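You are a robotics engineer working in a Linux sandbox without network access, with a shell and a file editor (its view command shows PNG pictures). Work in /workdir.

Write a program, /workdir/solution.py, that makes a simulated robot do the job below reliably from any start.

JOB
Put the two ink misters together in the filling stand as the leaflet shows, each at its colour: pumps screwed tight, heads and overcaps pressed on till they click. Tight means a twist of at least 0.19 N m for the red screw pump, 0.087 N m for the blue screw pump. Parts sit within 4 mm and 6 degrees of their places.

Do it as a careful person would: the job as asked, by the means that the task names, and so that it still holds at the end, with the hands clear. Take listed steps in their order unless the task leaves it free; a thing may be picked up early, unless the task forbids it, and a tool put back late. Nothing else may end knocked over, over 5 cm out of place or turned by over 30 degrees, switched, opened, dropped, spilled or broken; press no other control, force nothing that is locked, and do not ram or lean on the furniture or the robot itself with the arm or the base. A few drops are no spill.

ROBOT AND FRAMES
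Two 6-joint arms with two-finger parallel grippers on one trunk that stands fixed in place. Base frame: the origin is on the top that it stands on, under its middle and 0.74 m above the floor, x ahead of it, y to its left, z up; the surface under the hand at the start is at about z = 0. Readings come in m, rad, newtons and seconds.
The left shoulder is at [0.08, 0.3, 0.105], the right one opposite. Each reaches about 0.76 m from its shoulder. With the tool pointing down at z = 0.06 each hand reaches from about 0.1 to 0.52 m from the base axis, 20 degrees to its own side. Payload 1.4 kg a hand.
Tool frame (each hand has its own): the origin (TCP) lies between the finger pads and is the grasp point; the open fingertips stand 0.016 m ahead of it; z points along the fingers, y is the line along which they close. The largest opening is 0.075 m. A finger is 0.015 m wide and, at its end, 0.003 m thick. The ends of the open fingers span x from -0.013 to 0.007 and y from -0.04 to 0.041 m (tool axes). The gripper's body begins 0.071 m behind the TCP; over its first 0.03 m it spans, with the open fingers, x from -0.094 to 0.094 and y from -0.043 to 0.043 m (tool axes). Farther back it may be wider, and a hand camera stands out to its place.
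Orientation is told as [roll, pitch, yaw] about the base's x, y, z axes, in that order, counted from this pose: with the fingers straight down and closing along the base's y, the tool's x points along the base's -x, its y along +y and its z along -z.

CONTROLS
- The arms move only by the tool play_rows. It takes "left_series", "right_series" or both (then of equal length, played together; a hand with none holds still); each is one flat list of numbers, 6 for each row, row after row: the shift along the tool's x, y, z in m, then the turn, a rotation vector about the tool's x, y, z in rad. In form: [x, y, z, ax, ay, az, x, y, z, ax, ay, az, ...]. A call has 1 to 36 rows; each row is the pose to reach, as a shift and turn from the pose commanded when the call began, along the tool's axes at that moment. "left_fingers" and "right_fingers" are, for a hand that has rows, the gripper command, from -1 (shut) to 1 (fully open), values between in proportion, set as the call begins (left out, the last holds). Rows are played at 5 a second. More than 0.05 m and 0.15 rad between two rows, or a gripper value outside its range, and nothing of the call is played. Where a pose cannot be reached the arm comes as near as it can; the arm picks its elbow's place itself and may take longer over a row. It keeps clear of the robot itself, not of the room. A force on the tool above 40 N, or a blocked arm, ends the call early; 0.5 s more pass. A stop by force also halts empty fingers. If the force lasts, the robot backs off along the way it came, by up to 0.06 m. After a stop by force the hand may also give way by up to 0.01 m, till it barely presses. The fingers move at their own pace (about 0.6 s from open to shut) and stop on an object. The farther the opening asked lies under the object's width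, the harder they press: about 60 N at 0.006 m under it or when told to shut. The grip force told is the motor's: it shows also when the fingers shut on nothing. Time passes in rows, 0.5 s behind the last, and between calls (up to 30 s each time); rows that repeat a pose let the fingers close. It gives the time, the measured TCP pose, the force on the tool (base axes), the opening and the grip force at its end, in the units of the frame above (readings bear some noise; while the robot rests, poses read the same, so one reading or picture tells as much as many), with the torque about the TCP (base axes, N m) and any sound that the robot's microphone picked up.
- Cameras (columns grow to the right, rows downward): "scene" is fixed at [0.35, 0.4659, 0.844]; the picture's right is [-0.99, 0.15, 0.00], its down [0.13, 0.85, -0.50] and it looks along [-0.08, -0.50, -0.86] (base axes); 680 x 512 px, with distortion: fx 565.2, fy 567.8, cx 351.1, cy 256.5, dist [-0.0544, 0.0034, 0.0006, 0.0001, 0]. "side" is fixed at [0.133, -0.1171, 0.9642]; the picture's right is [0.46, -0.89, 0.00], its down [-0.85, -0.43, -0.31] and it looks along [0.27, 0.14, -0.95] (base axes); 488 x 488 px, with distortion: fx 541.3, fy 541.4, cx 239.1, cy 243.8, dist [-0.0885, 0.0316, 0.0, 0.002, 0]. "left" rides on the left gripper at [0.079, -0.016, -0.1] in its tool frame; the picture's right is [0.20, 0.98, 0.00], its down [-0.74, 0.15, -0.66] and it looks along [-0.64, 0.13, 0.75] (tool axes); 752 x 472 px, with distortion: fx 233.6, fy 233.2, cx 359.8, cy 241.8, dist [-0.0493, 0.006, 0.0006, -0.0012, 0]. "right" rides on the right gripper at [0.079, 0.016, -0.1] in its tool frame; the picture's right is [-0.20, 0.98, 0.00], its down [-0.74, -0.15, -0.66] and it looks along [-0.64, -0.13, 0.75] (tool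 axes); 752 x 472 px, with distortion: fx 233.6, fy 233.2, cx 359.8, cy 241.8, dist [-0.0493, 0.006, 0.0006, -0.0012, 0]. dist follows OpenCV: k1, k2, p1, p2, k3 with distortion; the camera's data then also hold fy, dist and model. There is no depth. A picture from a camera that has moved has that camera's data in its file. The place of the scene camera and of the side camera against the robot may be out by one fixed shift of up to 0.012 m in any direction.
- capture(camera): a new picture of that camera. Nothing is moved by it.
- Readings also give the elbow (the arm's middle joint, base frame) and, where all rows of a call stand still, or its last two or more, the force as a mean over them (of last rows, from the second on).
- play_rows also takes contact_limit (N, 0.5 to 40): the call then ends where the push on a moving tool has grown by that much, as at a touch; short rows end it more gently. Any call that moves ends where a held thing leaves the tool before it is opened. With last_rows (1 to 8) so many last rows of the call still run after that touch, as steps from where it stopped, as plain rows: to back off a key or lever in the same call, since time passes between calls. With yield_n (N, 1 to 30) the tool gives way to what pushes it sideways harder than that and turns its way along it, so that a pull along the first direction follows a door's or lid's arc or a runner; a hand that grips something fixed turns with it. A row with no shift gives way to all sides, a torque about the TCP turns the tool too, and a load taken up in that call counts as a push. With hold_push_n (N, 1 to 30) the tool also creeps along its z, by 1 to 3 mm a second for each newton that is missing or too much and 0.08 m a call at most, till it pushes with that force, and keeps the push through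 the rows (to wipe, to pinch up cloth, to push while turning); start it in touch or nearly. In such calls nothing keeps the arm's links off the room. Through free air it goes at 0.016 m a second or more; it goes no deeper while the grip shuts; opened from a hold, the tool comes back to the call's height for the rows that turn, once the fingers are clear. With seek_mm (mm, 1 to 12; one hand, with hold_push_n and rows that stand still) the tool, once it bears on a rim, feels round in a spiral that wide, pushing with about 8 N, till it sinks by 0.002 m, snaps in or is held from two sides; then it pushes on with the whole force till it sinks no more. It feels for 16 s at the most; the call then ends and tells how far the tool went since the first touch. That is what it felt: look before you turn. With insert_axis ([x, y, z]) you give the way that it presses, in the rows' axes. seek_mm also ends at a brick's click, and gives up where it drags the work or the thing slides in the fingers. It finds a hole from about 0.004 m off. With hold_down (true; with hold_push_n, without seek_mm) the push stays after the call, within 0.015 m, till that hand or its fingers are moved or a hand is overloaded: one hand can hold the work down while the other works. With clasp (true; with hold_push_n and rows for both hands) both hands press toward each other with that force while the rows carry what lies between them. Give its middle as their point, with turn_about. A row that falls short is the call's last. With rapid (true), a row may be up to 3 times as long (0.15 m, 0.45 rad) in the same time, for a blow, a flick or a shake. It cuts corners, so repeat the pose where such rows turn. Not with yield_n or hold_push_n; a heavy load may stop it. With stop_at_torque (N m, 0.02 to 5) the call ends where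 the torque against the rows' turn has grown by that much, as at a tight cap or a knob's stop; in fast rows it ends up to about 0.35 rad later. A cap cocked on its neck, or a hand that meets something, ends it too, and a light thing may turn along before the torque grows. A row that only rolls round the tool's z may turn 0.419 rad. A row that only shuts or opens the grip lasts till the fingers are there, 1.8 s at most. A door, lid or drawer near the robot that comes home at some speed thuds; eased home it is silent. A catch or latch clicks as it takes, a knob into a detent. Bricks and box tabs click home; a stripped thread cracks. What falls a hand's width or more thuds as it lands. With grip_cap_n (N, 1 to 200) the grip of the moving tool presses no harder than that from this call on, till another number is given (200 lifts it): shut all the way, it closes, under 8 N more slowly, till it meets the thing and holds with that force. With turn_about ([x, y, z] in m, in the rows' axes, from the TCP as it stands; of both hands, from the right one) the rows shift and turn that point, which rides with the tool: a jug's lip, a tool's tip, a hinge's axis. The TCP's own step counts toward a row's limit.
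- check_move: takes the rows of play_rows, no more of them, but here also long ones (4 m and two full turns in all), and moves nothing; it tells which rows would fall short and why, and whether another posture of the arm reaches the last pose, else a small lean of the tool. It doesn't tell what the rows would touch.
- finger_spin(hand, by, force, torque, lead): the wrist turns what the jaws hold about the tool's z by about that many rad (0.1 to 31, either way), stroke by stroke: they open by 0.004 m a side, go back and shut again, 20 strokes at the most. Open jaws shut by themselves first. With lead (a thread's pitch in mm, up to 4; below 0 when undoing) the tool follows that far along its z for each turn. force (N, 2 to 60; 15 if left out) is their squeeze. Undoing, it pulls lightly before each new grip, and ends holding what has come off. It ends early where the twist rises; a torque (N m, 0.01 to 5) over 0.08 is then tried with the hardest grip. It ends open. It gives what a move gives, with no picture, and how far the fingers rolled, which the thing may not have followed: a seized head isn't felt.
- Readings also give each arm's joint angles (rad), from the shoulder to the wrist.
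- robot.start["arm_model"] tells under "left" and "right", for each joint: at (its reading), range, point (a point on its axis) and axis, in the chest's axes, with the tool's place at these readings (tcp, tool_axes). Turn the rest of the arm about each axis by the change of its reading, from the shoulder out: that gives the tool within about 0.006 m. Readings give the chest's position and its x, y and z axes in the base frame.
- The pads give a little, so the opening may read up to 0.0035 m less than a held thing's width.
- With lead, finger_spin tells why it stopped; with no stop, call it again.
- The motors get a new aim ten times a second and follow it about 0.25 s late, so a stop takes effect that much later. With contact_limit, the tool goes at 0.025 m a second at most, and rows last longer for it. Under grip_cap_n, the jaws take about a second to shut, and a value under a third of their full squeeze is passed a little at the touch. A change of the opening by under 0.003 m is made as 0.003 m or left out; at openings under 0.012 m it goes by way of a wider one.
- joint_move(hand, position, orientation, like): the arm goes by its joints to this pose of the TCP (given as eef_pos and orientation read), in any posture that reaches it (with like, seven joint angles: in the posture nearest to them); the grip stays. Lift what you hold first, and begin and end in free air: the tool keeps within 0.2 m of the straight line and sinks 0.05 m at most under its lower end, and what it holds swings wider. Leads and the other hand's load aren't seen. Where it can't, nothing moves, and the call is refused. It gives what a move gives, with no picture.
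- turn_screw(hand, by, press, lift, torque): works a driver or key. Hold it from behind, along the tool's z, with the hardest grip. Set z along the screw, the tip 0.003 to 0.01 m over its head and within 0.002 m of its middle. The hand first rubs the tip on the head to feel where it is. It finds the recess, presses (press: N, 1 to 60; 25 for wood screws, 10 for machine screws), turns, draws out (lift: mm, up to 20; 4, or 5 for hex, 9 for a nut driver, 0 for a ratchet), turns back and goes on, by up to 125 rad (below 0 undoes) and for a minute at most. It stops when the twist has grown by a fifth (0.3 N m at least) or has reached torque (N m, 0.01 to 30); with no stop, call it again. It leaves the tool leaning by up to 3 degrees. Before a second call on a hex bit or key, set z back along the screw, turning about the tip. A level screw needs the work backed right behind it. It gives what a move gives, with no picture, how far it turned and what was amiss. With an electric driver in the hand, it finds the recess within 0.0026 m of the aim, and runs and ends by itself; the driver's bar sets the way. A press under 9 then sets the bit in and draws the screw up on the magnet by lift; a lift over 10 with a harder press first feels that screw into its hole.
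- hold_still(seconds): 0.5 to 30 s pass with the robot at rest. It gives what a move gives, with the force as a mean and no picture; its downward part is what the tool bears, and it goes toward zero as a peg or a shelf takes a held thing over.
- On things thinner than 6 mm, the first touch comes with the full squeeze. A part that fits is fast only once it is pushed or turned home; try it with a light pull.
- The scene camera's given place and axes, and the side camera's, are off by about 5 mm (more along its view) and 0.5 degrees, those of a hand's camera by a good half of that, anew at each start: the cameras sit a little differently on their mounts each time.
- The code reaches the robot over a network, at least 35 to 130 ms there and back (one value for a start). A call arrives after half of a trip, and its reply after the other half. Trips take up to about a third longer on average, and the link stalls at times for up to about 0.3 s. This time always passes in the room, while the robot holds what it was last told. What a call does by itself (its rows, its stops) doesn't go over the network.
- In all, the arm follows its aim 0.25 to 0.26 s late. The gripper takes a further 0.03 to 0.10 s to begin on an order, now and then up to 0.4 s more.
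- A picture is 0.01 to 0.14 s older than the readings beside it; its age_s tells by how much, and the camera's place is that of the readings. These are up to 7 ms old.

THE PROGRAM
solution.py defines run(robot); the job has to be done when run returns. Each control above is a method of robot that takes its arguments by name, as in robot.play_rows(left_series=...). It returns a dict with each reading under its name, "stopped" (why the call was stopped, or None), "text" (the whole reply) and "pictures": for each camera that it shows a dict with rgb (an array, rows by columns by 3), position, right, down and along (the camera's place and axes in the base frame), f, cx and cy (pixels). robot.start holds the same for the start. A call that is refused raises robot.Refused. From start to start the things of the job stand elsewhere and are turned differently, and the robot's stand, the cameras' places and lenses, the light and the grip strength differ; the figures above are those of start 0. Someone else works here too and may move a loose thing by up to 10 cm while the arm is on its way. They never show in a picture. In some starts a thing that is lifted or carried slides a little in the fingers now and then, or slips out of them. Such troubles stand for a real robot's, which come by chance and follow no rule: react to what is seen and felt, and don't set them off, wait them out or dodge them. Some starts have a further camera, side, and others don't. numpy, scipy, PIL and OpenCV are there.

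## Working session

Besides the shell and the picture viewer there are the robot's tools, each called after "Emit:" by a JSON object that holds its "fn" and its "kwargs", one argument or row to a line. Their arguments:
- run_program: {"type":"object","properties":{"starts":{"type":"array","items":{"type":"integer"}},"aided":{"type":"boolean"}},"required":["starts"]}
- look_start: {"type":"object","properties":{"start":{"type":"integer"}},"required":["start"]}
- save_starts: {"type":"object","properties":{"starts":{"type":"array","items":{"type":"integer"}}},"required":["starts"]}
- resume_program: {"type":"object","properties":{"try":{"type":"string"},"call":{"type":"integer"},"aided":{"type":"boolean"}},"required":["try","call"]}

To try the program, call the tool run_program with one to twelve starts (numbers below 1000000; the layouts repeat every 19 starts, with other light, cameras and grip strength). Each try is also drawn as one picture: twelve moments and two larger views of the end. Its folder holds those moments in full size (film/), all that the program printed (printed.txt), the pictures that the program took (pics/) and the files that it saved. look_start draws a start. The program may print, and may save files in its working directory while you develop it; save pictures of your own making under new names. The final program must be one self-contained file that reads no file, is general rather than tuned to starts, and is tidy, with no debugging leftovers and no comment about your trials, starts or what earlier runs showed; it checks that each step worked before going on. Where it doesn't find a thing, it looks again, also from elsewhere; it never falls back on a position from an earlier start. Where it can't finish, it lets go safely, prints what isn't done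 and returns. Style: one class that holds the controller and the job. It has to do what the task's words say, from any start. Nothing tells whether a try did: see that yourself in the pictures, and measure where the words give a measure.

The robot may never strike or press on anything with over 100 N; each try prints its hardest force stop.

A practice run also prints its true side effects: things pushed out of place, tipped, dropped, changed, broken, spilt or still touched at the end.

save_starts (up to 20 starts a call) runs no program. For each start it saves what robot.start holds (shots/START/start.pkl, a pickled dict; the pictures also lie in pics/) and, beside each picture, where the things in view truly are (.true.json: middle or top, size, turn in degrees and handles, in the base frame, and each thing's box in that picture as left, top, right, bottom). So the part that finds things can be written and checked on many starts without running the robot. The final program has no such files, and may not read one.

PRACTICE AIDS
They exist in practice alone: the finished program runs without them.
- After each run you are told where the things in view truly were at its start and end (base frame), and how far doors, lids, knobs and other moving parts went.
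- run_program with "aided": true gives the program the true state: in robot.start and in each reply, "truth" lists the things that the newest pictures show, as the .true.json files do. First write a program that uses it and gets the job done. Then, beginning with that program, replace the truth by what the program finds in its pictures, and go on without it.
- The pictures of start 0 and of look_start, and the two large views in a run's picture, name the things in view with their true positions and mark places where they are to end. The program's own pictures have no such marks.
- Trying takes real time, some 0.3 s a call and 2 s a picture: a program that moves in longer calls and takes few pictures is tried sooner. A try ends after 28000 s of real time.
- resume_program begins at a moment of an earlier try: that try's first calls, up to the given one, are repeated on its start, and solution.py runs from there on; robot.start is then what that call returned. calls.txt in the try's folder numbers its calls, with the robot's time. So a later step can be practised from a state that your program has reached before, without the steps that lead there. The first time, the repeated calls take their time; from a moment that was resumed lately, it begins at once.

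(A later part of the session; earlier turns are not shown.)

View /workdir/runs/045_start18/film.png

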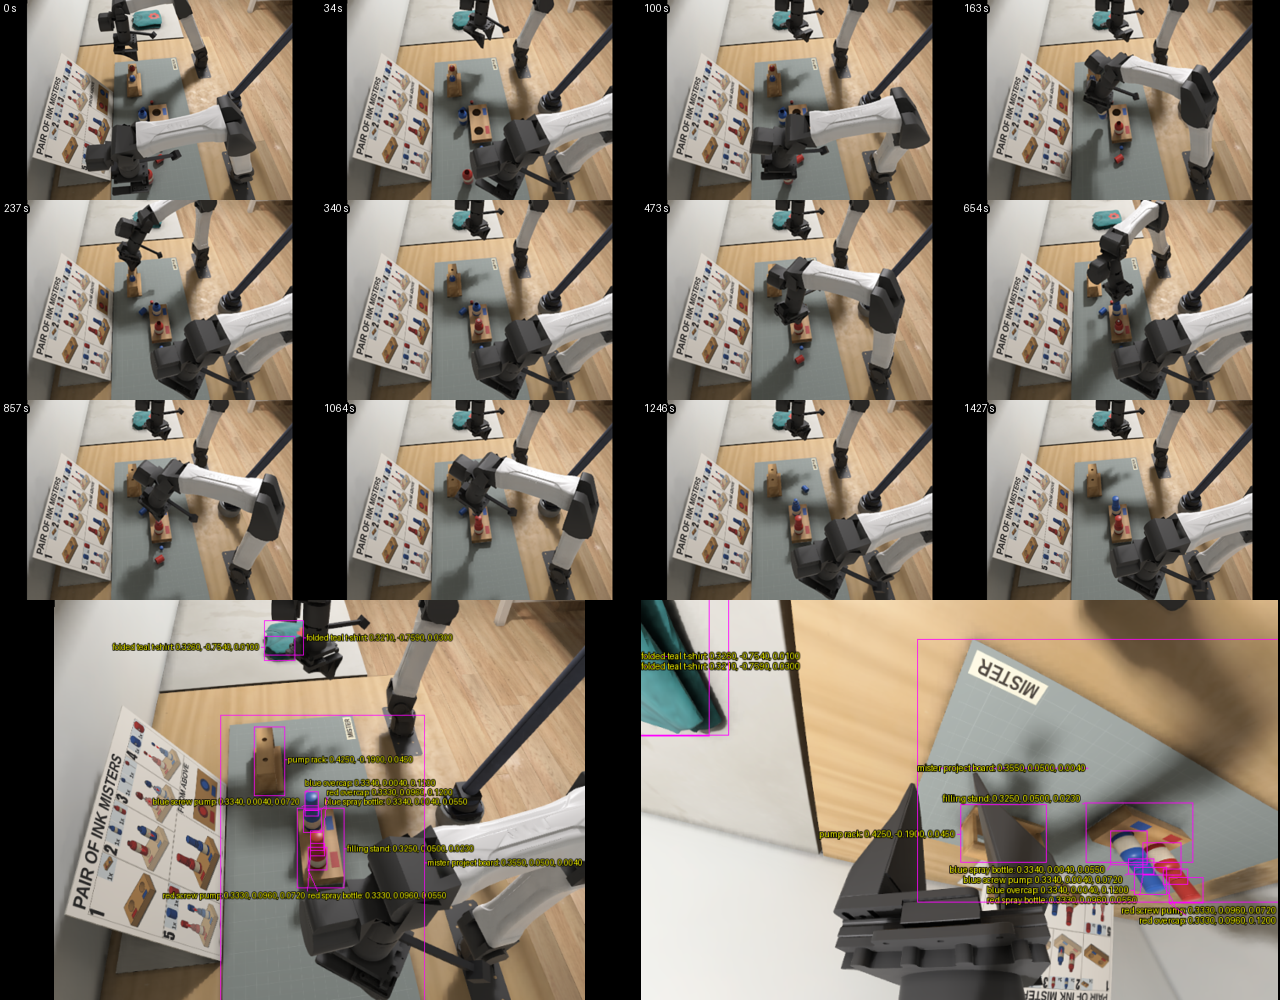

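```bash
cd /workdir && cat src/10_head.py src/30_shapes.py
```

```text
"""Puts the two ink misters together in the filling stand."""
from contextlib import suppress
from itertools import product
from types import SimpleNamespace as Record

import cv2
import numpy as np
from scipy.spatial import ConvexHull

HANDS = ("left", "right")
JOINTS = [0, 1, 3, 4, 5, 6]
UP = np.array([0.0, 0.0, 1.0])
DOWN = np.diag([-1.0, 1.0, -1.0])
MAT_Z = 0.008
GRID = 0.02

# The parts in the leaflet's order: their size, where and how hard they are gripped (height on the part, depth in the
# fingers), how far they are lifted, and the height of their foot when they are home.
PARTS = {
    "bottle": Record(width=0.034, length=0.086, height=0.058, depth=0.004, force=20, lift=0.055, seat=0.012),
    "pump": Record(width=0.027, length=0.030, height=0.0115, depth=0.009, force=18, lift=0.085, seat=0.089),
    "head": Record(width=0.014, length=0.013, height=0.0075, depth=0.0125, force=30, lift=0.03, seat=0.114),
    "cap": Record(width=0.0255, length=0.031, height=0.017, depth=0.008, force=12, lift=0.045, seat=0.104),
}
SMALL = ("head", "cap")
# The open ends of the small parts: radii inside the hollow and on its rim (shares of the width), and how dark it is.
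HOLLOWS = {"head": ((0.03, 0.08), 0.33, 0.42), "cap": ((0.1, 0.22, 0.33), 0.45, 0.32)}
HOLES = {"red": np.array([-0.045, 0.008, 0.004]), "blue": np.array([0.045, 0.008, 0.004])}
HOOKS = {"red": np.array([-0.033, 0, 0]), "blue": np.array([0.033, 0, 0])}
STAND_Z, RACK_Z, NECK_Z, STEP_Z, STEM_Z, HEAD_Z = 0.038, 0.082, 0.098, 0.111, 0.119, 0.127
# What has to clear a rim on the way in: the height on the part, the rim's height, how closely it is aimed, how deep it
# is led, with what push, and how far below the rim it is then.
ENTRIES = {"bottle": [(0, STAND_Z, 0.0006, 0.008, 0, 0.003)],
           "pump": [(-0.063, NECK_Z, 0.0015, 0.009, 0, 0.002), (0, NECK_Z, 0.0006, 0.005, 7, 0.0017)],
           "head": [(0, STEM_Z, 0.0004, 0.008, 0, 0.0017)],
           "cap": [(0, HEAD_Z, 0.0012, 0.007, 0, 0.002), (0, STEP_Z, 0.0006, 0.008, 0, 0.0017)]}
THREAD = 0.006
GRIP_Z = 0.105
WRIST_FRICTION = 0.11
TIGHT = {"red": 0.19, "blue": 0.087}

# The joints: stiffness (N m / rad), friction as the lag that it causes, and a shaking that frees them of it (rad).
STIFFNESS = np.array([80.0, 80.0, 80.0, 10.0, 10.0, 10.0])
FRICTION = np.array([0.006, 0.014, 0.017, 0.015, 0.015, 0.013])
SHAKE = (np.linspace(1, 0.15, 26) * (-1) ** np.arange(26))[:, None] * [0.022, 0.05, -0.054, 0.05, 0.048, 0.044]
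LINK_MASSES = (1.24, 0.85, 0.46, 0.35, 0.6)
WRIST = np.array([-0.044, 0.0, -0.165])

# Errors of an arm: base shift and turn, joint zeros, sag, backlash, gear ratio, camera shift and turn.
ERROR_MEAN = np.r_[0, 0, -0.002, 0, -0.012, 0, np.zeros(6), 0, 0.001, 0.0006, 0.0055, 0.004, 0,
                   -0.003, -0.0008, -0.0005, -0.0004, -0.0018, -0.0012, np.zeros(12)]
ERROR_SPREAD = np.r_[0.02, 0.02, 0.005, 0.005, 0.008, 0.3, 0.006, 0.006, 0.006, 0.03, 0.03, 0.03,
                     1e-5, 0.0005, 0.0005, 0.002, 0.002, 1e-5, [0.0006] * 6, [0.004] * 6,
                     [0.003] * 3, [0.005] * 3]
SURVEY = ((0.28, 0.32, 0.165, -0.3, 0.05, 0), (0.25, 0.3, 0.17, 0.6, 0.1, 0), (0.22, 0.27, 0.17, -0.7, 0.1, -0.3),
          (0.22, 0.17, 0.165, -0.3, 0.05, -0.5), (0.3, 0.16, 0.175, -1.2, 0.25, -0.9), (0.38, 0.22, 0.165, -1.5, 0.2, 0.3),
          (0.36, 0.3, 0.17, -0.8, 0.3, -0.6), (0.26, 0.36, 0.165, -0.6, 0.05, 0))
POSE_NOISE = np.diag([0.0005, 0.0005, 0.0003, 0.0012, 0.001, 0.0015]) ** 2


# ---------------------------------------------------------------- geometry

def unit(v):
    v = np.asarray(v, float)
    return v / np.maximum(np.linalg.norm(v, axis=-1, keepdims=True), 1e-12)


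def turn(w):
    """Rotation matrices of rotation vectors."""
    w = np.asarray(w, float)
    angle = np.linalg.norm(w, axis=-1)[..., None, None]
    k = np.cross(np.eye(3), unit(w)[..., None, :])
    return np.eye(3) + np.sin(angle) * k + (1 - np.cos(angle)) * (k @ k)


def turn_of(r):
    """Rotation vectors of rotation matrices."""
    v = np.stack([r[..., 2, 1] - r[..., 1, 2], r[..., 0, 2] - r[..., 2, 0], r[..., 1, 0] - r[..., 0, 1]], -1) / 2
    angle = np.arctan2(np.linalg.norm(v, axis=-1), (np.trace(r, axis1=-2, axis2=-1) - 1) / 2)
    return unit(v) * angle[..., None]


def inverse(r):
    return np.swapaxes(r, -1, -2)


def apply(r, v):
    return (r @ np.asarray(v, float)[..., None])[..., 0]


def about(axis, angle):
    return turn(np.asarray(angle, float)[..., None] * np.eye(3)[axis])


def nearest_rotation(m):
    u, _, vt = np.linalg.svd(m)
    return u @ vt


def righting(axis):
    """The least turn that sets an axis upright."""
    return turn(unit(np.cross(axis, UP)) * np.arccos(np.clip(axis[2], -1, 1)))


def wrap(x, period):
    return (x + period / 2) % period - period / 2


# ---------------------------------------------------------------- arms

def make_arm(start, hand):
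    model = start["arm_model"][hand]
    chest, axes = np.array(start["chest position"]), nearest_rotation(np.array(start["chest axes"]).T)
    return Record(at=np.array(model["at"])[JOINTS], limits=np.array(model["range"])[JOINTS],
                  points=np.array(model["point"])[JOINTS] @ axes.T + chest,
                  axes=unit(np.array(model["axis"])[JOINTS] @ axes.T),
                  tcp=axes @ model["tcp"] + chest, tool=axes @ nearest_rotation(np.array(model["tool_axes"]).T),
                  errors=ERROR_MEAN.copy(), spread=np.diag(ERROR_SPREAD ** 2), shots=[])


def chain(arm, q):
    """The tool's place and axes, and a point and the direction of every joint's axis."""
    steps = turn(arm.axes * (q - arm.at)[..., None])
    r, t = np.eye(3), np.zeros(np.shape(q)[:-1] + (3,))
    points, axes = [], []
    for i in range(6):
        points.append(apply(r, arm.points[i]) + t)
        r = r @ steps[..., i, :, :]
        axes.append(apply(r, arm.axes[i]))
        t = points[-1] - apply(r, arm.points[i])
    return apply(r, arm.tcp) + t, r @ arm.tool, np.stack(points, -2), np.stack(axes, -2)


def jacobian(p, points, axes):
    return inverse(np.concatenate([np.cross(axes, p[..., None, :] - points), axes], -1))


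def gravity_torques(arm, q):
    p, r, points, axes = chain(arm, q)
    centres = [(points[..., i, :] + points[..., i + 1, :]) / 2 for i in range(1, 5)]
    centres.append(points[..., 5, :] + 0.04 * r[..., 2])
    torques = np.zeros(np.shape(q))
    for k, (centre, mass) in enumerate(zip(centres, LINK_MASSES)):
        moments = np.cross(centre[..., None, :] - points, -9.81 * mass * UP)
        torques[..., :k + 2] += (moments * axes).sum(-1)[..., :k + 2]
    return torques


def true_chain(arm, q, play=0.0):
    """Like chain, with the arm's calibrated errors; play tells which side of its backlash a joint is on."""
    e = arm.errors
    p, r, points, axes = chain(arm, q + e[6:12] + e[12:18] * gravity_torques(arm, q) + e[18:24] * play
                               + e[24:30] * (q - arm.at))
    tilt = turn(e[3:6])
    return p @ tilt.T + e[:3], tilt @ r, points @ tilt.T + e[:3], axes @ tilt.T


def solve_joints(arm, p, r, q=None, model=true_chain, rounds=12):
    """Joint angles for tool poses, and how far (rad) they stay inside their limits; below 0 is out of reach."""
    p = np.asarray(p, float)
    shape = np.broadcast_shapes(p.shape[:-1], r.shape[:-2])
    if q is None:
        q = np.broadcast_to(arm.at, shape + (6,)).copy()
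        wrist = p + apply(r, WRIST) - arm.points[0]
        rest = arm.points[4] - arm.points[0]
        swing = np.arctan2(wrist[..., 1], wrist[..., 0]) - np.arctan2(rest[1], rest[0])
        spin = inverse(about(2, swing) @ arm.tool) @ r
        q[..., 0] += swing * arm.axes[0, 2]
        q[..., 5] += (np.arctan2(spin[..., 1, 0] - spin[..., 0, 1], spin[..., 0, 0] + spin[..., 1, 1])
                      * (arm.axes[5] @ arm.tool[:, 2]))
    weights = np.array([1, 1, 1, 0.2, 0.2, 0.2])
    for _ in range(rounds):
        p1, r1, points, axes = model(arm, q)
        miss = np.concatenate([p - p1, turn_of(r @ inverse(r1))], -1) * weights
        if np.abs(miss).max() < 1e-5:
            break
        j = jacobian(p1, points, axes) * weights[:, None]
        step = apply(inverse(j), np.linalg.solve(j @ inverse(j) + 2e-6 * np.eye(6), miss[..., None])[..., 0])
        q = q + step * np.minimum(1, 0.5 / (np.abs(step).max(-1, keepdims=True) + 1e-12))
    room = np.minimum(q - arm.limits[:, 0], arm.limits[:, 1] - q).min(-1)
    return q, np.where(np.linalg.norm(miss, axis=-1) < 3e-4, room, -1.0)


def hand_pose(heading, lean=0.0, lean_heading=None):
    """Tool axes with the camera looking toward heading and the fingers leaning from straight down."""
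    heading = np.asarray(heading, float)
    way = heading if lean_heading is None else np.asarray(lean_heading, float)
    axis = np.stack([np.sin(way), -np.cos(way), 0 * way], -1)
    return turn(axis * np.asarray(lean, float)[..., None]) @ about(2, heading) @ DOWN


# ---------------------------------------------------------------- shapes (given in mm)

def convex(points, tint=None, edged=None):
    points = np.asarray(points, float) / 1000
    hull, centre = ConvexHull(points), (points.min(0) + points.max(0)) / 2
    return Record(points=points, planes=np.unique(hull.equations.round(7), axis=0), centre=centre, tint=tint,
                  radius=np.linalg.norm(points - centre, axis=1).max(), girth=np.sqrt(hull.area / 4 / np.pi),
                  edged=bool(tint) if edged is None else edged)


def lathe(tint, *profile, x=0, edged=None):
    angles = np.arange(24) * np.pi / 12
    return convex([(x + r * np.cos(a), r * np.sin(a), h) for h, r in profile for a in angles], tint, edged)


def block(tint, xs, ys, zs):
    return convex([(x, y, z) for x in xs for y in ys for z in zs], tint)


def finger(*sections):
    """A piece of a finger from sections of (z, far edge, thickness); its pad is the plane y = 0."""
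    return convex([(x, y, z) for z, far, thick in sections for x in (7, far) for y in (0, thick)])


SHAPES = {
    "bottle": [lathe("ink", (0, 17), (33.4, 17), edged=False), lathe(None, (33.4, 17.1), (57.3, 17.1), edged=True),
               lathe("ink", (57.3, 17), (67, 17), (70, 15.8), (74, 10)), lathe("ink", (74, 9.7), (86, 9.7))],
    "pump": [lathe("ink", (0.3, 13.5), (13.5, 13.5)), lathe("ink", (13.5, 9.5), (21.5, 9.5)),
             lathe(None, (21.5, 4), (30, 2)), lathe(None, (-63, 2), (0, 4))],
    "head": [lathe("ink", (0.4, 7.2), (11, 7.2), (13.4, 6.6))],
    "cap": [lathe("ink", (0, 12.4), (1, 12.8), (29.6, 12.8), (30.8, 12))],
    "stand": [block("wood", (-85, 85), (-40, 40), (4.3, 30)), block("red", (-63, -27), (-35, -19), (30, 30.5)),
              block("blue", (27, 63), (-35, -19), (30, 30.5))],
    "rack": [block(None, (-75, 75), (-35, 35), (0, 6)), block(None, (-75, 75), (-20, 20), (68, 74)),
             block(None, (-75, -67), (-20, 20), (6, 68)), block(None, (67, 75), (-20, 20), (6, 68))],
    "board": [block(None, (-170, 170), (-420, 420), (0, 8)),
              convex([(x, y, z) for x, z in ((172, 0), (365, 265), (600, 265), (600, 0)) for y in (-900, 900)])],
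    "table": [block(None, (-300, 900), (-900, 900), (-90, 0)), lathe(None, (0, 60), (900, 60))],
    "base": [lathe(None, (0, 60), (150, 60))],
    "finger": [finger((16, -7, 3), (0, -20, 8), (-20, -42, 16), (-40, -62, 28)),
               finger((-40, -62, 28), (-55, -94, 38), (-70, -94, 38))],
    "hand": [block(None, (-94, 7), (-45, 45), (-93, -66)), lathe(None, (-190, 31), (-93, 31), x=-44),
             block(None, (-15, 80), (-22, 22), (-128, -112)), block(None, (82, 100), (-32, 32), (-135, -101))],
}
# How a thing can rest: the tilt of its axis, the height of its origin, and how many turns about the vertical to try.
RESTS = {"bottle": ((0, 0, 1), (np.pi / 2, 0.017, 16)), "pump": ((0, 0, 1), (1.45, 0.0135, 12)),
         "head": ((0, 0, 1), (np.pi / 2, 0.007, 5)), "cap": ((0, 0, 1), (np.pi / 2, 0.013, 5)), "stand": ((0, 0, 60),)}
FINGER_SIDES = (np.eye(3), np.diag([1.0, -1.0, 1.0]))


def make_thing(kind, colour=None, t=None, r=np.eye(3)):
    """missed is the number of the view from which on its place is unknown; facing tells that its ends are told apart."""
    return Record(kind=kind, colour=colour, pieces=SHAPES[kind], t=t, r=r, missed=None, since=0, seated=False,
                  troubles=[], facing=kind not in SMALL)


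def moved(thing, t, r):
    return Record(**{**vars(thing), "t": t, "r": r})


def lowest(thing):
    return min((piece.points @ thing.r[2]).min() for piece in thing.pieces) + thing.t[2]


def laid(thing, spot, r):
    """The thing on a spot of the board."""
    return moved(thing, np.r_[spot[:2], MAT_Z - lowest(moved(thing, np.zeros(3), r))], r)


def relative(thing, p, r):
    """A thing's pose in the frame of what carries it."""
    return Record(thing=thing, t=(thing.t - p) @ r, r=r.T @ thing.r)


def carried(held, p, r):
    """Where a thing is when what carries it has this pose."""
    return moved(held.thing, p + r @ held.t, r @ held.r)


def gripper_things(p, r, opening):
    return [make_thing("hand", None, p, r)] + [make_thing("finger", None, p + r @ side[1] * opening / 2, r @ side)
                                               for side in FINGER_SIDES]


def mount(view, arm):
    """Notes in a view the pose of the tool that carries its camera, and the gripper that hides a part of it."""
    r = view.r @ (turn(arm.errors[33:]) @ view.shot.mount_r).T
    view.tool = view.t - r @ (view.shot.mount_t + arm.errors[30:33]), r
    view.gripper = gripper_things(*view.tool, view.opening)


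def square_in_fingers(held):
    """The shut pads set a part's axis along them or square to them."""
    axis, size = held.r[:, 2], PARTS[held.thing.kind]
    by_ends = abs(axis[1]) > 0.7
    wanted = unit(axis * ([0, 1, 0] if by_ends else [1, 0, 1]))
    pivot = (size.length / 2 if by_ends else size.height) * UP
    middle = held.t + held.r @ pivot
    held.r = turn(np.cross(axis, wanted)) @ held.r
    held.t = middle - held.r @ pivot


def name_of(thing):
    return f"{thing.colour} {thing.kind}" if thing.colour else thing.kind


def middle_of(thing):
    return thing.t + thing.r @ np.mean([piece.centre for piece in thing.pieces if piece.edged], 0)


def tint_of(thing, piece):
    return thing.colour if piece.tint == "ink" else piece.tint


def cast(things, origin, directions):
    """For each line of sight: how far it runs, and the piece and the tint that it meets."""
    depth = np.full(len(directions), np.inf)
    pieces, tints = np.zeros(len(directions), int), np.full(len(directions), "", "U4")
    for thing in things:
        o, d = (origin - thing.t) @ thing.r, directions @ thing.r
        for piece in thing.pieces:
            way = piece.centre - o
            near = np.flatnonzero(way @ way - np.maximum(d @ way, 0) ** 2 < piece.radius ** 2)
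            if len(near):
                rate = d[near] @ piece.planes[:, :3].T
                reach = -(piece.planes @ np.r_[o, 1]) / np.where(np.abs(rate) < 1e-9, 1e-9, rate)
                enter = np.where(rate < 0, reach, 0).max(1)
                hit = (enter < np.minimum(np.where(rate >= 0, reach, 9).min(1), depth[near])) & (enter > 0)
                near = near[hit]
                depth[near], pieces[near], tints[near] = enter[hit], id(piece), tint_of(thing, piece) or ""
    return Record(depths=depth, pieces=pieces, tints=tints)


def clearance(things, points, enough=0.03):
    """How far (at least) each point is from the things, up to enough."""
    flat = points.reshape(-1, 3)
    gaps = np.full(len(flat), enough)
    for thing in things:
        corners = np.vstack([piece.points for piece in thing.pieces]) @ thing.r.T + thing.t
        near = np.flatnonzero(((flat > corners.min(0) - enough) & (flat < corners.max(0) + enough)).all(1))
        local = (flat[near] - thing.t) @ thing.r
        for piece in thing.pieces:
            close = ((local > piece.points.min(0) - enough) & (local < piece.points.max(0) + enough)).all(1)
            gap = (local[close] @ piece.planes[:, :3].T + piece.planes[:, 3]).max(1)
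            gaps[near[close]] = np.minimum(gaps[near[close]], gap)
    return gaps.reshape(points.shape[:-1])
```

```bash
cd /workdir && cat src/40_seeing.py src/45_planning.py
```

```text
# ---------------------------------------------------------------- finding things by their outlines

TINTS = {"red": np.float32([0.55, -1, 0.45]), "blue": np.float32([0, -1, 1]), "wood": np.float32([0.35, 0.3, -0.65])}
EDGE_BIAS = 0.3


def tinge(rgb, tint):
    """How strongly colours show a tint; above 0.2 they are of it."""
    return rgb @ TINTS[tint] / (rgb.mean(-1) + 12)


def outline(view, thing, others):
    """Points on the thing's visible colour edges (in its own frame), with their tints and outward normals."""
    eye, found = (view.t - thing.t) @ thing.r, []
    for piece in thing.pieces:
        c = (piece.points - eye) @ thing.r.T @ view.r
        if not piece.edged or c[:, 2].min() < 0.015:
            continue
        flat = c[:, :2] / c[:, 2:] * view.lens[0, 0]
        ring = cv2.convexHull(flat.astype(np.float32), returnPoints=False)[:, 0]
        ring = np.r_[ring, ring[0]]
        sides = np.diff(flat[ring], axis=0)
        marks = np.r_[0, np.cumsum(np.linalg.norm(sides, axis=1))]
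        if cv2.contourArea(flat[ring].astype(np.float32)) < 1.4 * marks[-1]:
            continue
        wanted = np.arange(0.5, marks[-1], max(2.0, marks[-1] / 60))
        points = np.stack([np.interp(wanted, marks, piece.points[ring, i]) for i in range(3)], 1)
        outward = unit(sides[np.searchsorted(marks, wanted) - 1])[:, ::-1] * [1, -1]
        found.append((points, outward, np.full(len(points), id(piece))))
    if not found:
        return None
    points, outward, pieces = map(np.concatenate, zip(*found))
    c = (points - eye) @ thing.r.T @ view.r
    pixels, pixel = to_pixels(view, c), np.c_[outward, 0 * c[:, 0]] * c[:, 2:] / view.lens[0, 0]
    good = ((pixels > 6) & (pixels < np.array(view.rgb.shape[1::-1]) - 7)).all(1) & (np.abs(c[:, 0]) < 2 * c[:, 2])
    if good.sum() < 6:
        return None
    inner, outer = (cast([thing] + others + view.gripper, view.t, unit(c + k * pixel) @ view.r.T) for k in (-1, 3))
    white = inner.tints == ""
    good &= (inner.pieces == pieces) & (outer.depths > np.linalg.norm(c, axis=1) - 0.012)
    good &= np.where(white, outer.tints == thing.colour, outer.tints != inner.tints)
    normals = unit(to_pixels(view, c + pixel[:, [1, 0, 2]] * [1, -1, 0]) - pixels)[:, ::-1] * [-1, 1]
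    normals[white] *= -1
    tints = np.where(white, outer.tints, inner.tints)
    return Record(view=view, points=points[good], normals=normals[good], tints=tints[good]) if good.sum() >= 6 else None


def find_edges(edge, pixels, reach):
    """How far along each normal (pixels) the tint ends; NaN where it doesn't."""
    offsets = np.arange(-reach - 2.5, reach + 2.6, 0.5)
    rgb = sample(edge.view.smooth, pixels[:, None] + edge.normals[:, None] * offsets[:, None]).astype(np.float32)
    signal = np.einsum("nkc,nc->nk", rgb, np.array([TINTS[tint] for tint in edge.tints]))
    share = signal / (rgb.mean(-1) + 12)
    drop = signal[:, 3:-7] + signal[:, 4:-6] - signal[:, 6:-4] - signal[:, 7:-3]
    crossing = (share[:, 1:-9] > 0.2) & (share[:, 9:-1] < 0.55 * share[:, 1:-9])
    k = (drop * crossing / (1 + (offsets[5:-5] / reach) ** 2)).argmax(1)
    near = np.clip(k[:, None] + np.arange(-3, 4), 0, drop.shape[1] - 1)
    weights = np.take_along_axis(drop, near, 1)
    weights = np.maximum(weights - 0.5 * weights.max(1, keepdims=True), 1e-9)
    return np.where(crossing.any(1), (offsets[5:-5][near] * weights).sum(1) / weights.sum(1) + EDGE_BIAS, np.nan)


def fit_thing(thing, views, others, doubt, reaches=(5, 3, 2)):
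    """A copy of the thing with its outline drawn onto the edges in the views. doubt is the covariance of its pose;
    the copy's support is the share of the expected edges that were found."""
    fit, stiffness, misses = Record(**vars(thing)), np.linalg.inv(doubt), []
    for k, reach in enumerate(reaches):
        if k % 2 == 0:
            edges = [edge for edge in (outline(view, fit, others) for view in views) if edge]
        for edge in edges:
            pixels = project(edge.view, edge.points @ fit.r.T + fit.t)
            edge.target = (pixels * edge.normals).sum(1) + find_edges(edge, pixels, reach)
        for _ in range(2):
            information, pull = stiffness.copy(), -stiffness @ np.r_[fit.t - thing.t, turn_of(fit.r @ thing.r.T)]
            misses = []
            for edge in edges:
                view, lever = edge.view, edge.points @ fit.r.T
                along = (project(view, lever + fit.t + 1e-5 * np.eye(4, 3)[:, None]) * edge.normals).sum(-1)
                slope, miss = (along[:3] - along[3]).T / 1e-5, np.nan_to_num(edge.target - along[3], nan=99)
                j = np.c_[slope, np.cross(lever, slope), edge.normals, np.ones(len(miss))]
                weights = (1 + (1.5 * miss / reach) ** 2) ** -2
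                h, g = j.T @ (j * weights[:, None]), j.T @ (weights * miss)
                own = np.linalg.inv(h[6:, 6:] + np.diag([view.slack ** -2 if views[1:] else 10.0] * 2 + [10.0]))
                information += h[:6, :6] - h[:6, 6:] @ own @ h[6:, :6]
                pull += g[:6] - h[:6, 6:] @ own @ g[6:]
                misses += list(miss - j[:, 6:] @ own @ g[6:] / 2)
            step = np.linalg.solve(information, pull)
            fit.t, fit.r = fit.t + step[:3], turn(step[3:]) @ fit.r
    fit.expected, fit.sightings = len(misses), len(edges)
    fit.support = np.exp(-np.square(misses) / 2).sum() / (len(misses) + 4)
    return fit


def resting_doubt(thing, shift=0.006):
    """The covariance of a resting thing's pose."""
    upright = abs(thing.r[2, 2]) > 0.7 and thing.kind != "stand"
    sink, tilt = (0.001, 0.1) if thing.kind == "pump" and not upright else (0.00005, 0.002 if thing.seated else 0.0005)
    return np.diag([shift, shift, sink, tilt, tilt, 0.01 if upright else 20 * shift]) ** 2


def pivoted(doubt, lever):
    """A pose's covariance, from that of a point that lies by lever away from its origin."""
    shift = np.eye(6)
    shift[:3, 3:] = np.cross(np.eye(3), lever)
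    return shift @ doubt @ shift.T


def favoured(fit, freer):
    """The freer of two fits only if the views clearly favour it."""
    return freer if freer.support > fit.support + 0.1 else fit


def blobs(views, tint, known):
    """The patches of a tint that the known things don't explain, as (eye, directions, angular radii) of each view."""
    found = []
    for view in views:
        mask = tinge(view.smooth.astype(np.float32), tint) > 0.2
        explained = np.zeros_like(mask)
        explained[mask] = cast(known + view.gripper, view.t, rays(view, np.argwhere(mask)[:, ::-1])).tints == tint
        _, _, stats, centres = cv2.connectedComponentsWithStats((mask & ~grow(explained, 2)).astype(np.uint8))
        big = np.flatnonzero(stats[1:, 4] >= 12) + 1
        directions = rays(view, centres[big])
        sizes = np.sqrt(stats[big, 4] / np.pi * (directions @ view.r[:, 2]) ** 3) / view.lens[0, 0]
        found += [(view.t, directions, sizes)] * bool(len(big))
    return found


def guesses(thing, views, known):
    """The resting poses of the thing that most views agree on."""
    pieces = [piece for piece in thing.pieces if piece.tint in ("ink", "red", "blue")]
    seen = {tint: blobs(views, tint, known) for tint in {tint_of(thing, piece) for piece in pieces}}
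    for tilt, height, turns in RESTS[thing.kind]:
        hangs = thing.kind == "pump" and not tilt
        floors = [RACK_Z] if hangs else [MAT_Z] if thing.kind == "stand" else [0, MAT_Z, 0.014, STAND_Z, RACK_Z]
        ts, rs, feet = [np.zeros((0, 3))], [], []
        for r, piece, floor in product(about(2, np.arange(turns) * 2 * np.pi / turns) @ about(1, tilt), pieces[:2], floors):
            for eye, directions, _ in seen[tint_of(thing, piece)]:
                rise = floor + height + r[2] @ piece.centre - eye[2]
                ts.append(eye + directions * rise / np.minimum(directions[:, 2:], -1e-3) - r @ piece.centre)
                rs += [r] * len(directions)
                feet += [MAT_Z if hangs else floor] * len(directions)
        ts, rs = np.concatenate(ts), np.reshape(rs, (-1, 3, 3))
        middles = ts + rs @ pieces[0].centre
        good = (clearance(known, np.c_[middles[:, :2], np.array(feet) - 0.001], 0.001) < 0)
        good &= (clearance(known, middles, 0.001) > 0) & (np.abs(middles[:, :2] - [0.35, 0]) < [0.3, 0.62]).all(1)
        ts, rs = ts[good], rs[good]
        votes = np.zeros(len(ts))
        for piece in pieces:
            for eye, directions, sizes in seen[tint_of(thing, piece)]:
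                ways = ts + rs @ piece.centre - eye
                far = np.linalg.norm(ways, axis=1, keepdims=True)
                aside = (far ** 2 - (ways @ directions.T) ** 2) / (0.002 + 0.4 * piece.girth) ** 2
                votes += np.exp(-aside - (np.log(sizes * far / piece.girth + 0.1) / 0.45) ** 2).max(1)
        for _ in range(5 if turns == 1 else 12):
            if not len(votes) or votes.max() < 0.02:
                break
            k = votes.argmax()
            votes[(np.linalg.norm(ts - ts[k], axis=1) < 0.008) & (np.abs(rs - rs[k]).max((1, 2)) < 0.2)] = 0
            yield make_thing(thing.kind, thing.colour, ts[k], rs[k])


def best_views(thing, views, others, count):
    edges = [edge for edge in (outline(view, thing, others) for view in views) if edge]
    edges.sort(key=lambda edge: -len(edge.points) / np.linalg.norm(edge.view.t - thing.t) / edge.view.slack)
    return [edge.view for edge in edges[:count]]


def leaning(fit, views, known):
    """A part fitted anew, free to lean and to rise."""
    if fit.kind == "stand" or fit.sightings < 2:
        return fit
    doubt = pivoted(np.diag([0.004] * 3 + [0.2] * 3) ** 2, middle_of(fit) - fit.t)
    return fit_thing(fit, best_views(fit, views, known, 8), known, doubt, (8, 6, 5, 4, 3, 2))


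def search(thing, views, known):
    """Fits of the thing at the resting poses whose outlines the views show best."""
    fits = [fit_thing(guess, best_views(guess, views, known, 5), known, resting_doubt(guess), (8, 6, 4, 3))
            for guess in guesses(thing, views, known)]
    return [fit_thing(fit, best_views(fit, views, known, 8), known, resting_doubt(fit))
            for fit in fits if fit.support > 0.25]


def best_fit(fits):
    return max(fits, key=lambda fit: fit.support, default=None)


def find_board(views):
    """The middle of the grey board."""
    xs, ys = np.arange(0, 0.7, 0.004), np.arange(-0.75, 0.75, 0.004)
    cells = np.stack(np.broadcast_arrays(xs[:, None], ys, MAT_Z), -1)
    votes, counts = np.zeros(cells.shape[:2]), np.full(cells.shape[:2], 0.5)
    for view in views:
        pixels = project(view, cells)
        rgb = sample(view.smooth, pixels).astype(np.float32)
        seen = (rgb.max(-1) > 0) & (pixels[..., 1] < view.lens[1, 2]) & ((cells - view.t) @ view.r[:, 2] > 0.05)
        votes += seen * np.where(tinge(rgb, "wood") > 0.12, -1, 1)
        counts += seen
    i, j = np.unravel_index(cv2.boxFilter(votes / counts, -1, (211, 85), borderType=cv2.BORDER_CONSTANT).argmax(), votes.shape)
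    return np.array([xs[i], ys[j], 0])


def hollowness(thing, views, others):
    """Evidence (-2 to 2) that the foot of a cap or head is its open end: in its weakest colour, a hollow is much darker
    than the rim round it."""
    part, (inside, rim, limit), evidence = PARTS[thing.kind], HOLLOWS[thing.kind], 0.0
    face = (about(2, np.arange(16) * np.pi / 8)[:, 0] * np.r_[inside, rim][:, None, None] * part.width).reshape(-1, 3)
    for sign, height in ((1, 0), (-1, part.length)):
        points, votes, weights = (face + height * UP) @ thing.r.T + thing.t, 0.0, 0.0
        for view in views:
            far, facing = np.linalg.norm(points - view.t, axis=1), sign * unit(points[0] - view.t) @ thing.r[:, 2]
            size, rgb = facing * part.width / far[0] * view.lens[0, 0], sample(view.smooth, project(view, points))
            if (facing > 0.4 and size > 9 and rgb.max(1).min() > 0
                    and (cast(others + view.gripper, view.t, unit(points - view.t)).depths > far).all()):
                weakest, weight = rgb.min(1) + 2.0, min(size / (0.4 * part.width * 1000 + 5), 1.5) ** 2
                ratio = np.percentile(weakest[:-16], 12) / np.median(weakest[-16:])
                votes, weights = votes + weight * np.clip(np.log(limit / ratio) / 0.5, -1, 1), weights + weight
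        evidence += sign * votes / max(weights, 1)
    return evidence


# ---------------------------------------------------------------- grips and free space

def surface(pieces, spacing):
    """Points spread over the pieces' corners, edges and faces."""
    clouds = []
    for piece in pieces:
        n = int(2 * piece.radius / spacing) + 1
        weights = np.array(sorted(((i, j, n - i - j) for i in range(n + 1) for j in range(n + 1 - i)), key=min)) / n
        points = np.einsum("wk,tkc->wtc", weights, piece.points[ConvexHull(piece.points).simplices]).reshape(-1, 3)
        clouds += [piece.points, points[np.unique(np.round(points / spacing), axis=0, return_index=True)[1]]]
    return np.vstack(clouds)


FINGER_CLOUD = np.vstack([surface(SHAPES["finger"][:1], 0.006), surface(SHAPES["finger"][1:], 0.02)])
HAND_CLOUD = surface(SHAPES["hand"], 0.022)
SPINS = about(2, np.radians(np.arange(0, 360, 10)))
FINGERTIP, CORNER = np.array([0.004, 0.0, 0.016]), np.array([0.007, 0.0, 0.016])


def margins(arm, q, opening, things, load):
    """The free space (m) round an arm in each posture, less an allowance that grows away from the fingertips."""
    p, r, joints, _ = true_chain(arm, q)
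    finger = FINGER_CLOUD + np.reshape(opening, (-1, 1, 1)) * [0, 0.5, 0] + np.zeros((len(q), 1, 1))
    rest = np.vstack([HAND_CLOUD, load]) + np.zeros((len(q), 1, 1))
    cloud = np.concatenate([rest, finger, finger * [1, -1, 1]], 1)
    points = cloud @ inverse(r) + p[:, None]
    gaps = clearance(things, points + 0.0025 * UP) - 0.04 * np.linalg.norm((cloud - FINGERTIP)[..., ::2], axis=-1)
    forearm = joints[:, 2:3] + (joints[:, 3:4] - joints[:, 2:3]) * np.linspace(0.2, 1, 7)[:, None]
    links = clearance(things, np.concatenate([forearm, joints[:, 4:]], 1), 0.08) - 0.045
    upper, body = joints[:, 2:3] - joints[:, 1:2], points[:, :len(HAND_CLOUD)] - joints[:, 1:2]
    nearest = np.clip((body * upper).sum(-1, keepdims=True) / (upper ** 2).sum(-1, keepdims=True), 0, 1) * upper
    return np.concatenate([gaps, links, np.linalg.norm(body - nearest, axis=-1) - 0.045], 1).min(1)


def rate(arm, p, r, opening, lift, things, load=np.zeros((0, 3)), wanted=True):
    """Joint angles for tool poses, and their worth (about 1 at best, below 0.25 useless): room in the joints and
    round the hand, on the way down from lift above."""
    shape = r.shape[:-2]
    p, r = np.broadcast_to(p, shape + (3,)).reshape(-1, 3), r.reshape(-1, 3, 3)
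    opening = np.broadcast_to(opening, shape).ravel()
    q, room, space = np.zeros((2, len(p), 6)), np.full(len(p), -1.0), np.full(len(p), 0.03)
    k = np.flatnonzero(np.ravel(wanted) & (r[:, 2, 2] < -0.12) & (np.linalg.norm(p - arm.points[1], axis=1) < 0.75))
    if len(k):
        q[:, k], rooms = solve_joints(arm, p[k] + np.array([0, lift])[:, None, None] * UP, r[k])
        room[k] = np.where(np.abs(q[0, k] - q[1, k]).max(1) < 1, rooms.min(0), -1)
    for part in (0, 0.25, 0.6, 1) if lift else (0,):
        k = np.flatnonzero((room > 0.05) & (space > 0.002))
        if len(k):
            space[k] = np.minimum(space[k], margins(arm, q[0, k] + (q[1, k] - q[0, k]) * part, opening[k], things, load))
    worth = np.minimum(np.minimum(space / 0.008, room / 0.2), 1)
    worth = np.where(worth > 0.25, worth + 0.1 * np.minimum(space / 0.02, 1) + 0.1 * np.minimum(room / 0.6, 1), 0)
    return q[0].reshape(shape + (6,)), worth.reshape(shape)


def grip_styles(kind):
    """Tool poses on a part, in its frame: from the side at every pitch, and for the small parts also by their two ends
    and off the middle of the pads."""
    part = PARTS[kind]
    small = kind in SMALL
    pitches = np.radians(np.arange(-170, 181, 10) if small else np.arange(-80, 81, 10))
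    r = np.concatenate([hand_pose(0 * pitches, pitches), about(0, [-np.pi / 2, np.pi / 2][:2 * small]) @ DOWN])
    by_ends = np.arange(len(r)) >= len(pitches)
    p = np.where(by_ends, part.length / 2, part.height)[:, None] * UP - r[..., 2] * part.depth
    awkward = np.r_[0.2 * np.abs(pitches - 0.3), [0.2] * 2 * small]
    shifts = (0, -0.003, 0.003) if kind == "head" else (0,)
    return Record(p=np.vstack([p + shift * r[..., 0] for shift in shifts]), r=np.vstack([r] * len(shifts)),
                  width=np.tile(np.where(by_ends, part.length, part.width), len(shifts)),
                  awkward=np.concatenate([awkward + 100 * abs(shift) for shift in shifts]))


def rate_grips(arm, thing, styles, things, limit):
    """For each style of grip, its best turn about the part's axis: worth (up to limit), tool pose and opening."""
    frames = thing.r @ SPINS
    p, r = thing.t + apply(frames, styles.p[:, None]), frames @ styles.r[:, None]
    rows, skew = np.arange(len(p)), np.abs(r[..., 2, 1])
    best = Record(worth=np.zeros(len(p)), p=p[:, 0], r=r[:, 0], opening=styles.width)
    for gap, share in ((0.008, 1.2), (0.004, 0.66)):
        opening, most = styles.width + 2 * gap, np.minimum(limit, share)
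        worth = rate(arm, p, r, opening[:, None], PARTS[thing.kind].lift, things,
                     wanted=(skew < 0.37) & (best.worth < most)[:, None])[1] * (1 - 0.5 * skew)
        k = worth.argmax(1)
        found = Record(worth=np.minimum(worth[rows, k], most), p=p[rows, k], r=r[rows, k], opening=opening)
        better = found.worth > best.worth
        for key, values in vars(found).items():
            values[~better] = vars(best)[key][~better]
        best = found
    return best


def raised(arm, q, z):
    """A posture with the tool lifted to z, leaning outward as far as the wrist needs it."""
    p, r = true_chain(arm, q)[:2]
    if p[2] >= z:
        return q
    outward = unit((p - arm.points[0]) * [1, 1, 0])
    leans = turn(np.cross(outward, UP) * np.arange(0, 1.01, 0.1)[:, None])
    postures, room = solve_joints(arm, np.r_[p[:2], z], leans @ r, np.tile(q, (len(leans), 1)))
    return postures[(room > 0.04).argmax()] if (room > 0.04).any() else None


def spaced(arm, stations, step):
    """Postures along a way through joint stations, the tool at most step (m) and a matching turn apart."""
    blend = np.linspace(0, 1, 11)[1:, None]
    dense = np.vstack([stations[0]] + [a + (b - a) * blend for a, b in zip(stations, stations[1:])])
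    p, r = chain(arm, dense)[:2]
    lengths = np.maximum(np.linalg.norm(np.diff(p, axis=0), axis=1) / step,
                         np.linalg.norm(turn_of(r[1:] @ inverse(r[:-1])), axis=1) / min(0.12, 6 * step))
    marks = np.r_[0, np.cumsum(lengths + 1e-9)]
    wanted = np.linspace(0, marks[-1], int(marks[-1]) + 2)[1:]
    return np.stack([np.interp(wanted, marks, dense[:, i]) for i in range(6)], 1)


def route(arm, start, goal, opening, things, load):
    """Joint stations of a free way, up, across and down, or None."""
    ends = true_chain(arm, np.array([start, goal]))[0]
    at_ends = np.minimum(margins(arm, np.array([start, goal]), opening, things, load), 0.018)
    best, best_spare = None, -0.012
    for detour, z in product((False, True), (0.14, 0.17, 0.2, 0.23, 0.26, 0.3)):
        tops = [raised(arm, q, z) for q in (start, goal)]
        if any(q is None for q in tops):
            continue
        middle = [(tops[0] + tops[1]) / 2 + [0, -0.25, 0, 0, 0, 0]] * detour
        stations = np.array([start, tops[0], *middle, tops[1], goal])
        way = spaced(arm, stations, 0.012)
        away = np.linalg.norm(true_chain(arm, way)[0][:, None] - ends, axis=-1)
        needed = np.minimum((at_ends + 0.1 * away).min(1), 0.018) - 0.002
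        spare = (margins(arm, way, opening, things, load) - needed).min()
        if spare > best_spare and ((way > arm.limits[:, 0]) & (way < arm.limits[:, 1])).all():
            best, best_spare = stations, spare
        if best_spare >= 0:
            break
    return best
```

```bash
cd /workdir && grep -l "left the tool" runs/*/log.txt; for f in $(grep -l "left the tool" runs/*/log.txt); do echo == $f; grep -B3 -A4 "left the tool" $f | cut -c1-190 | head -12; done; du -sh runs; df -h /workdir | tail -1
```

```text
runs/034_start4/log.txt
runs/034_start7/log.txt
runs/043_start4/log.txt
runs/044_start12/log.txt
== runs/034_start4/log.txt
 follow d [ 0.1  0.4 -0. ] sup 0.81 red head [263.  -67.1   8. ] t0.0 TRUE [263.1 -67.8   8.5] t0 y2
 grip 396 left 0 30 p [263.1 -64.4  24.5] l10 F [-1.1  1.2  1.5] Mz 0.01 op 13.3 g32
 look #105 call 397 left  
 [398 play_rows] stopped in row 7 (left hand): the held thing left the tool; the commanded pose is now the measured one ['stopped in row 7 (left hand): the held thing left the tool; the comm
!!  the left arm was stopped: stopped in row 7 (left hand): the held thing left the tool; the commanded pose is now the measured one
recover
 release
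  grip 399 left 0.03 p [261.5 -62.1  53.6] l9 F [ 0.7 -0.3  0.1] Mz 0.0 op 29.9 g0
== CK 399 t=1065 real 873 red head
== runs/034_start7/log.txt
 glide 381 err [ 1.2 -2.1 -9.4] p [273.5 176.9  61.8] l50 F [-0.4  0.6 -1.3] Mz 0.0 op 23.9 g16
== CK 381 t=986 real 757 red cap
put
  [382 play_rows] stopped in row 9 (right hand): the held thing left the tool; the commanded pose is now the measured one ['heard: thud', 'stopped in row 9 (right hand): the held thing left 
!!  the right arm was stopped: stopped in row 9 (right hand): the held thing left the tool; the commanded pose is now the measured one
recover
 release
  grip 383 right 0.0415 p [299.3 134.8 200.5] l42 F [ 0.5  0.2 -0.2] Mz 0.01 op 41.2 g0
== CK 383 t=991 real 761 red cap
--
== CK 402 t=1055 real 810 red cap
put
== runs/043_start4/log.txt
 follow d [-0.  -0.2 -0. ] sup 0.62 0.63 red head [262.  -64.5   8. ] t0.0 TRUE [262.1 -64.8   7.5] t0 y2
 grip 430 left 0 30 p [261.1 -59.8  26.2] l20 F [-0.2 -0.1  2.5] Mz -0.02 op 13.3 g31
 look #117 call 431 left  
 [432 play_rows] stopped in row 6 (left hand): the held thing left the tool; the commanded pose is now the measured one ['stopped in row 6 (left hand): the held thing left the tool; the comm
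!!  the left arm was stopped: stopped in row 6 (left hand): the held thing left the tool; the commanded pose is now the measured one
recover
 release
  grip 433 left 0.022 p [261.4 -60.1  54. ] l20 F [0.4 0.9 0.1] Mz 0.02 op 22.4 g0
== CK 433 t=1180 real 96 red head
== runs/044_start12/log.txt
 follow d [-0.   0.1  0. ] sup 0.84 blue bottle [409.8 366.2   8. ] t0.0 TRUE [410.2 366.1   8. ] t0 y101
 grip 87 left 0 20 p [410.4 365.7  69.9] l20 F [-1.2 -0.4  0.3] Mz -0.02 op 34.4 g16
 look #33 call 88 left  
 [89 play_rows] stopped in row 9 (left hand): the held thing left the tool; the commanded pose is now the measured one ['stopped in row 9 (left hand): the held thing left the tool; the comma
!!  the left arm was stopped: stopped in row 9 (left hand): the held thing left the tool; the commanded pose is now the measured one
recover
 release
  grip 90 left 0.05 p [411.7 364.7 127.4] l20 F [ 0.3 -0.6  0.2] Mz 0.03 op 50.2 g0
== CK 90 t=223 real 373 blue bottle
6.6G	runs
/dev/vda        252G  8.5G   73G  11% /
```

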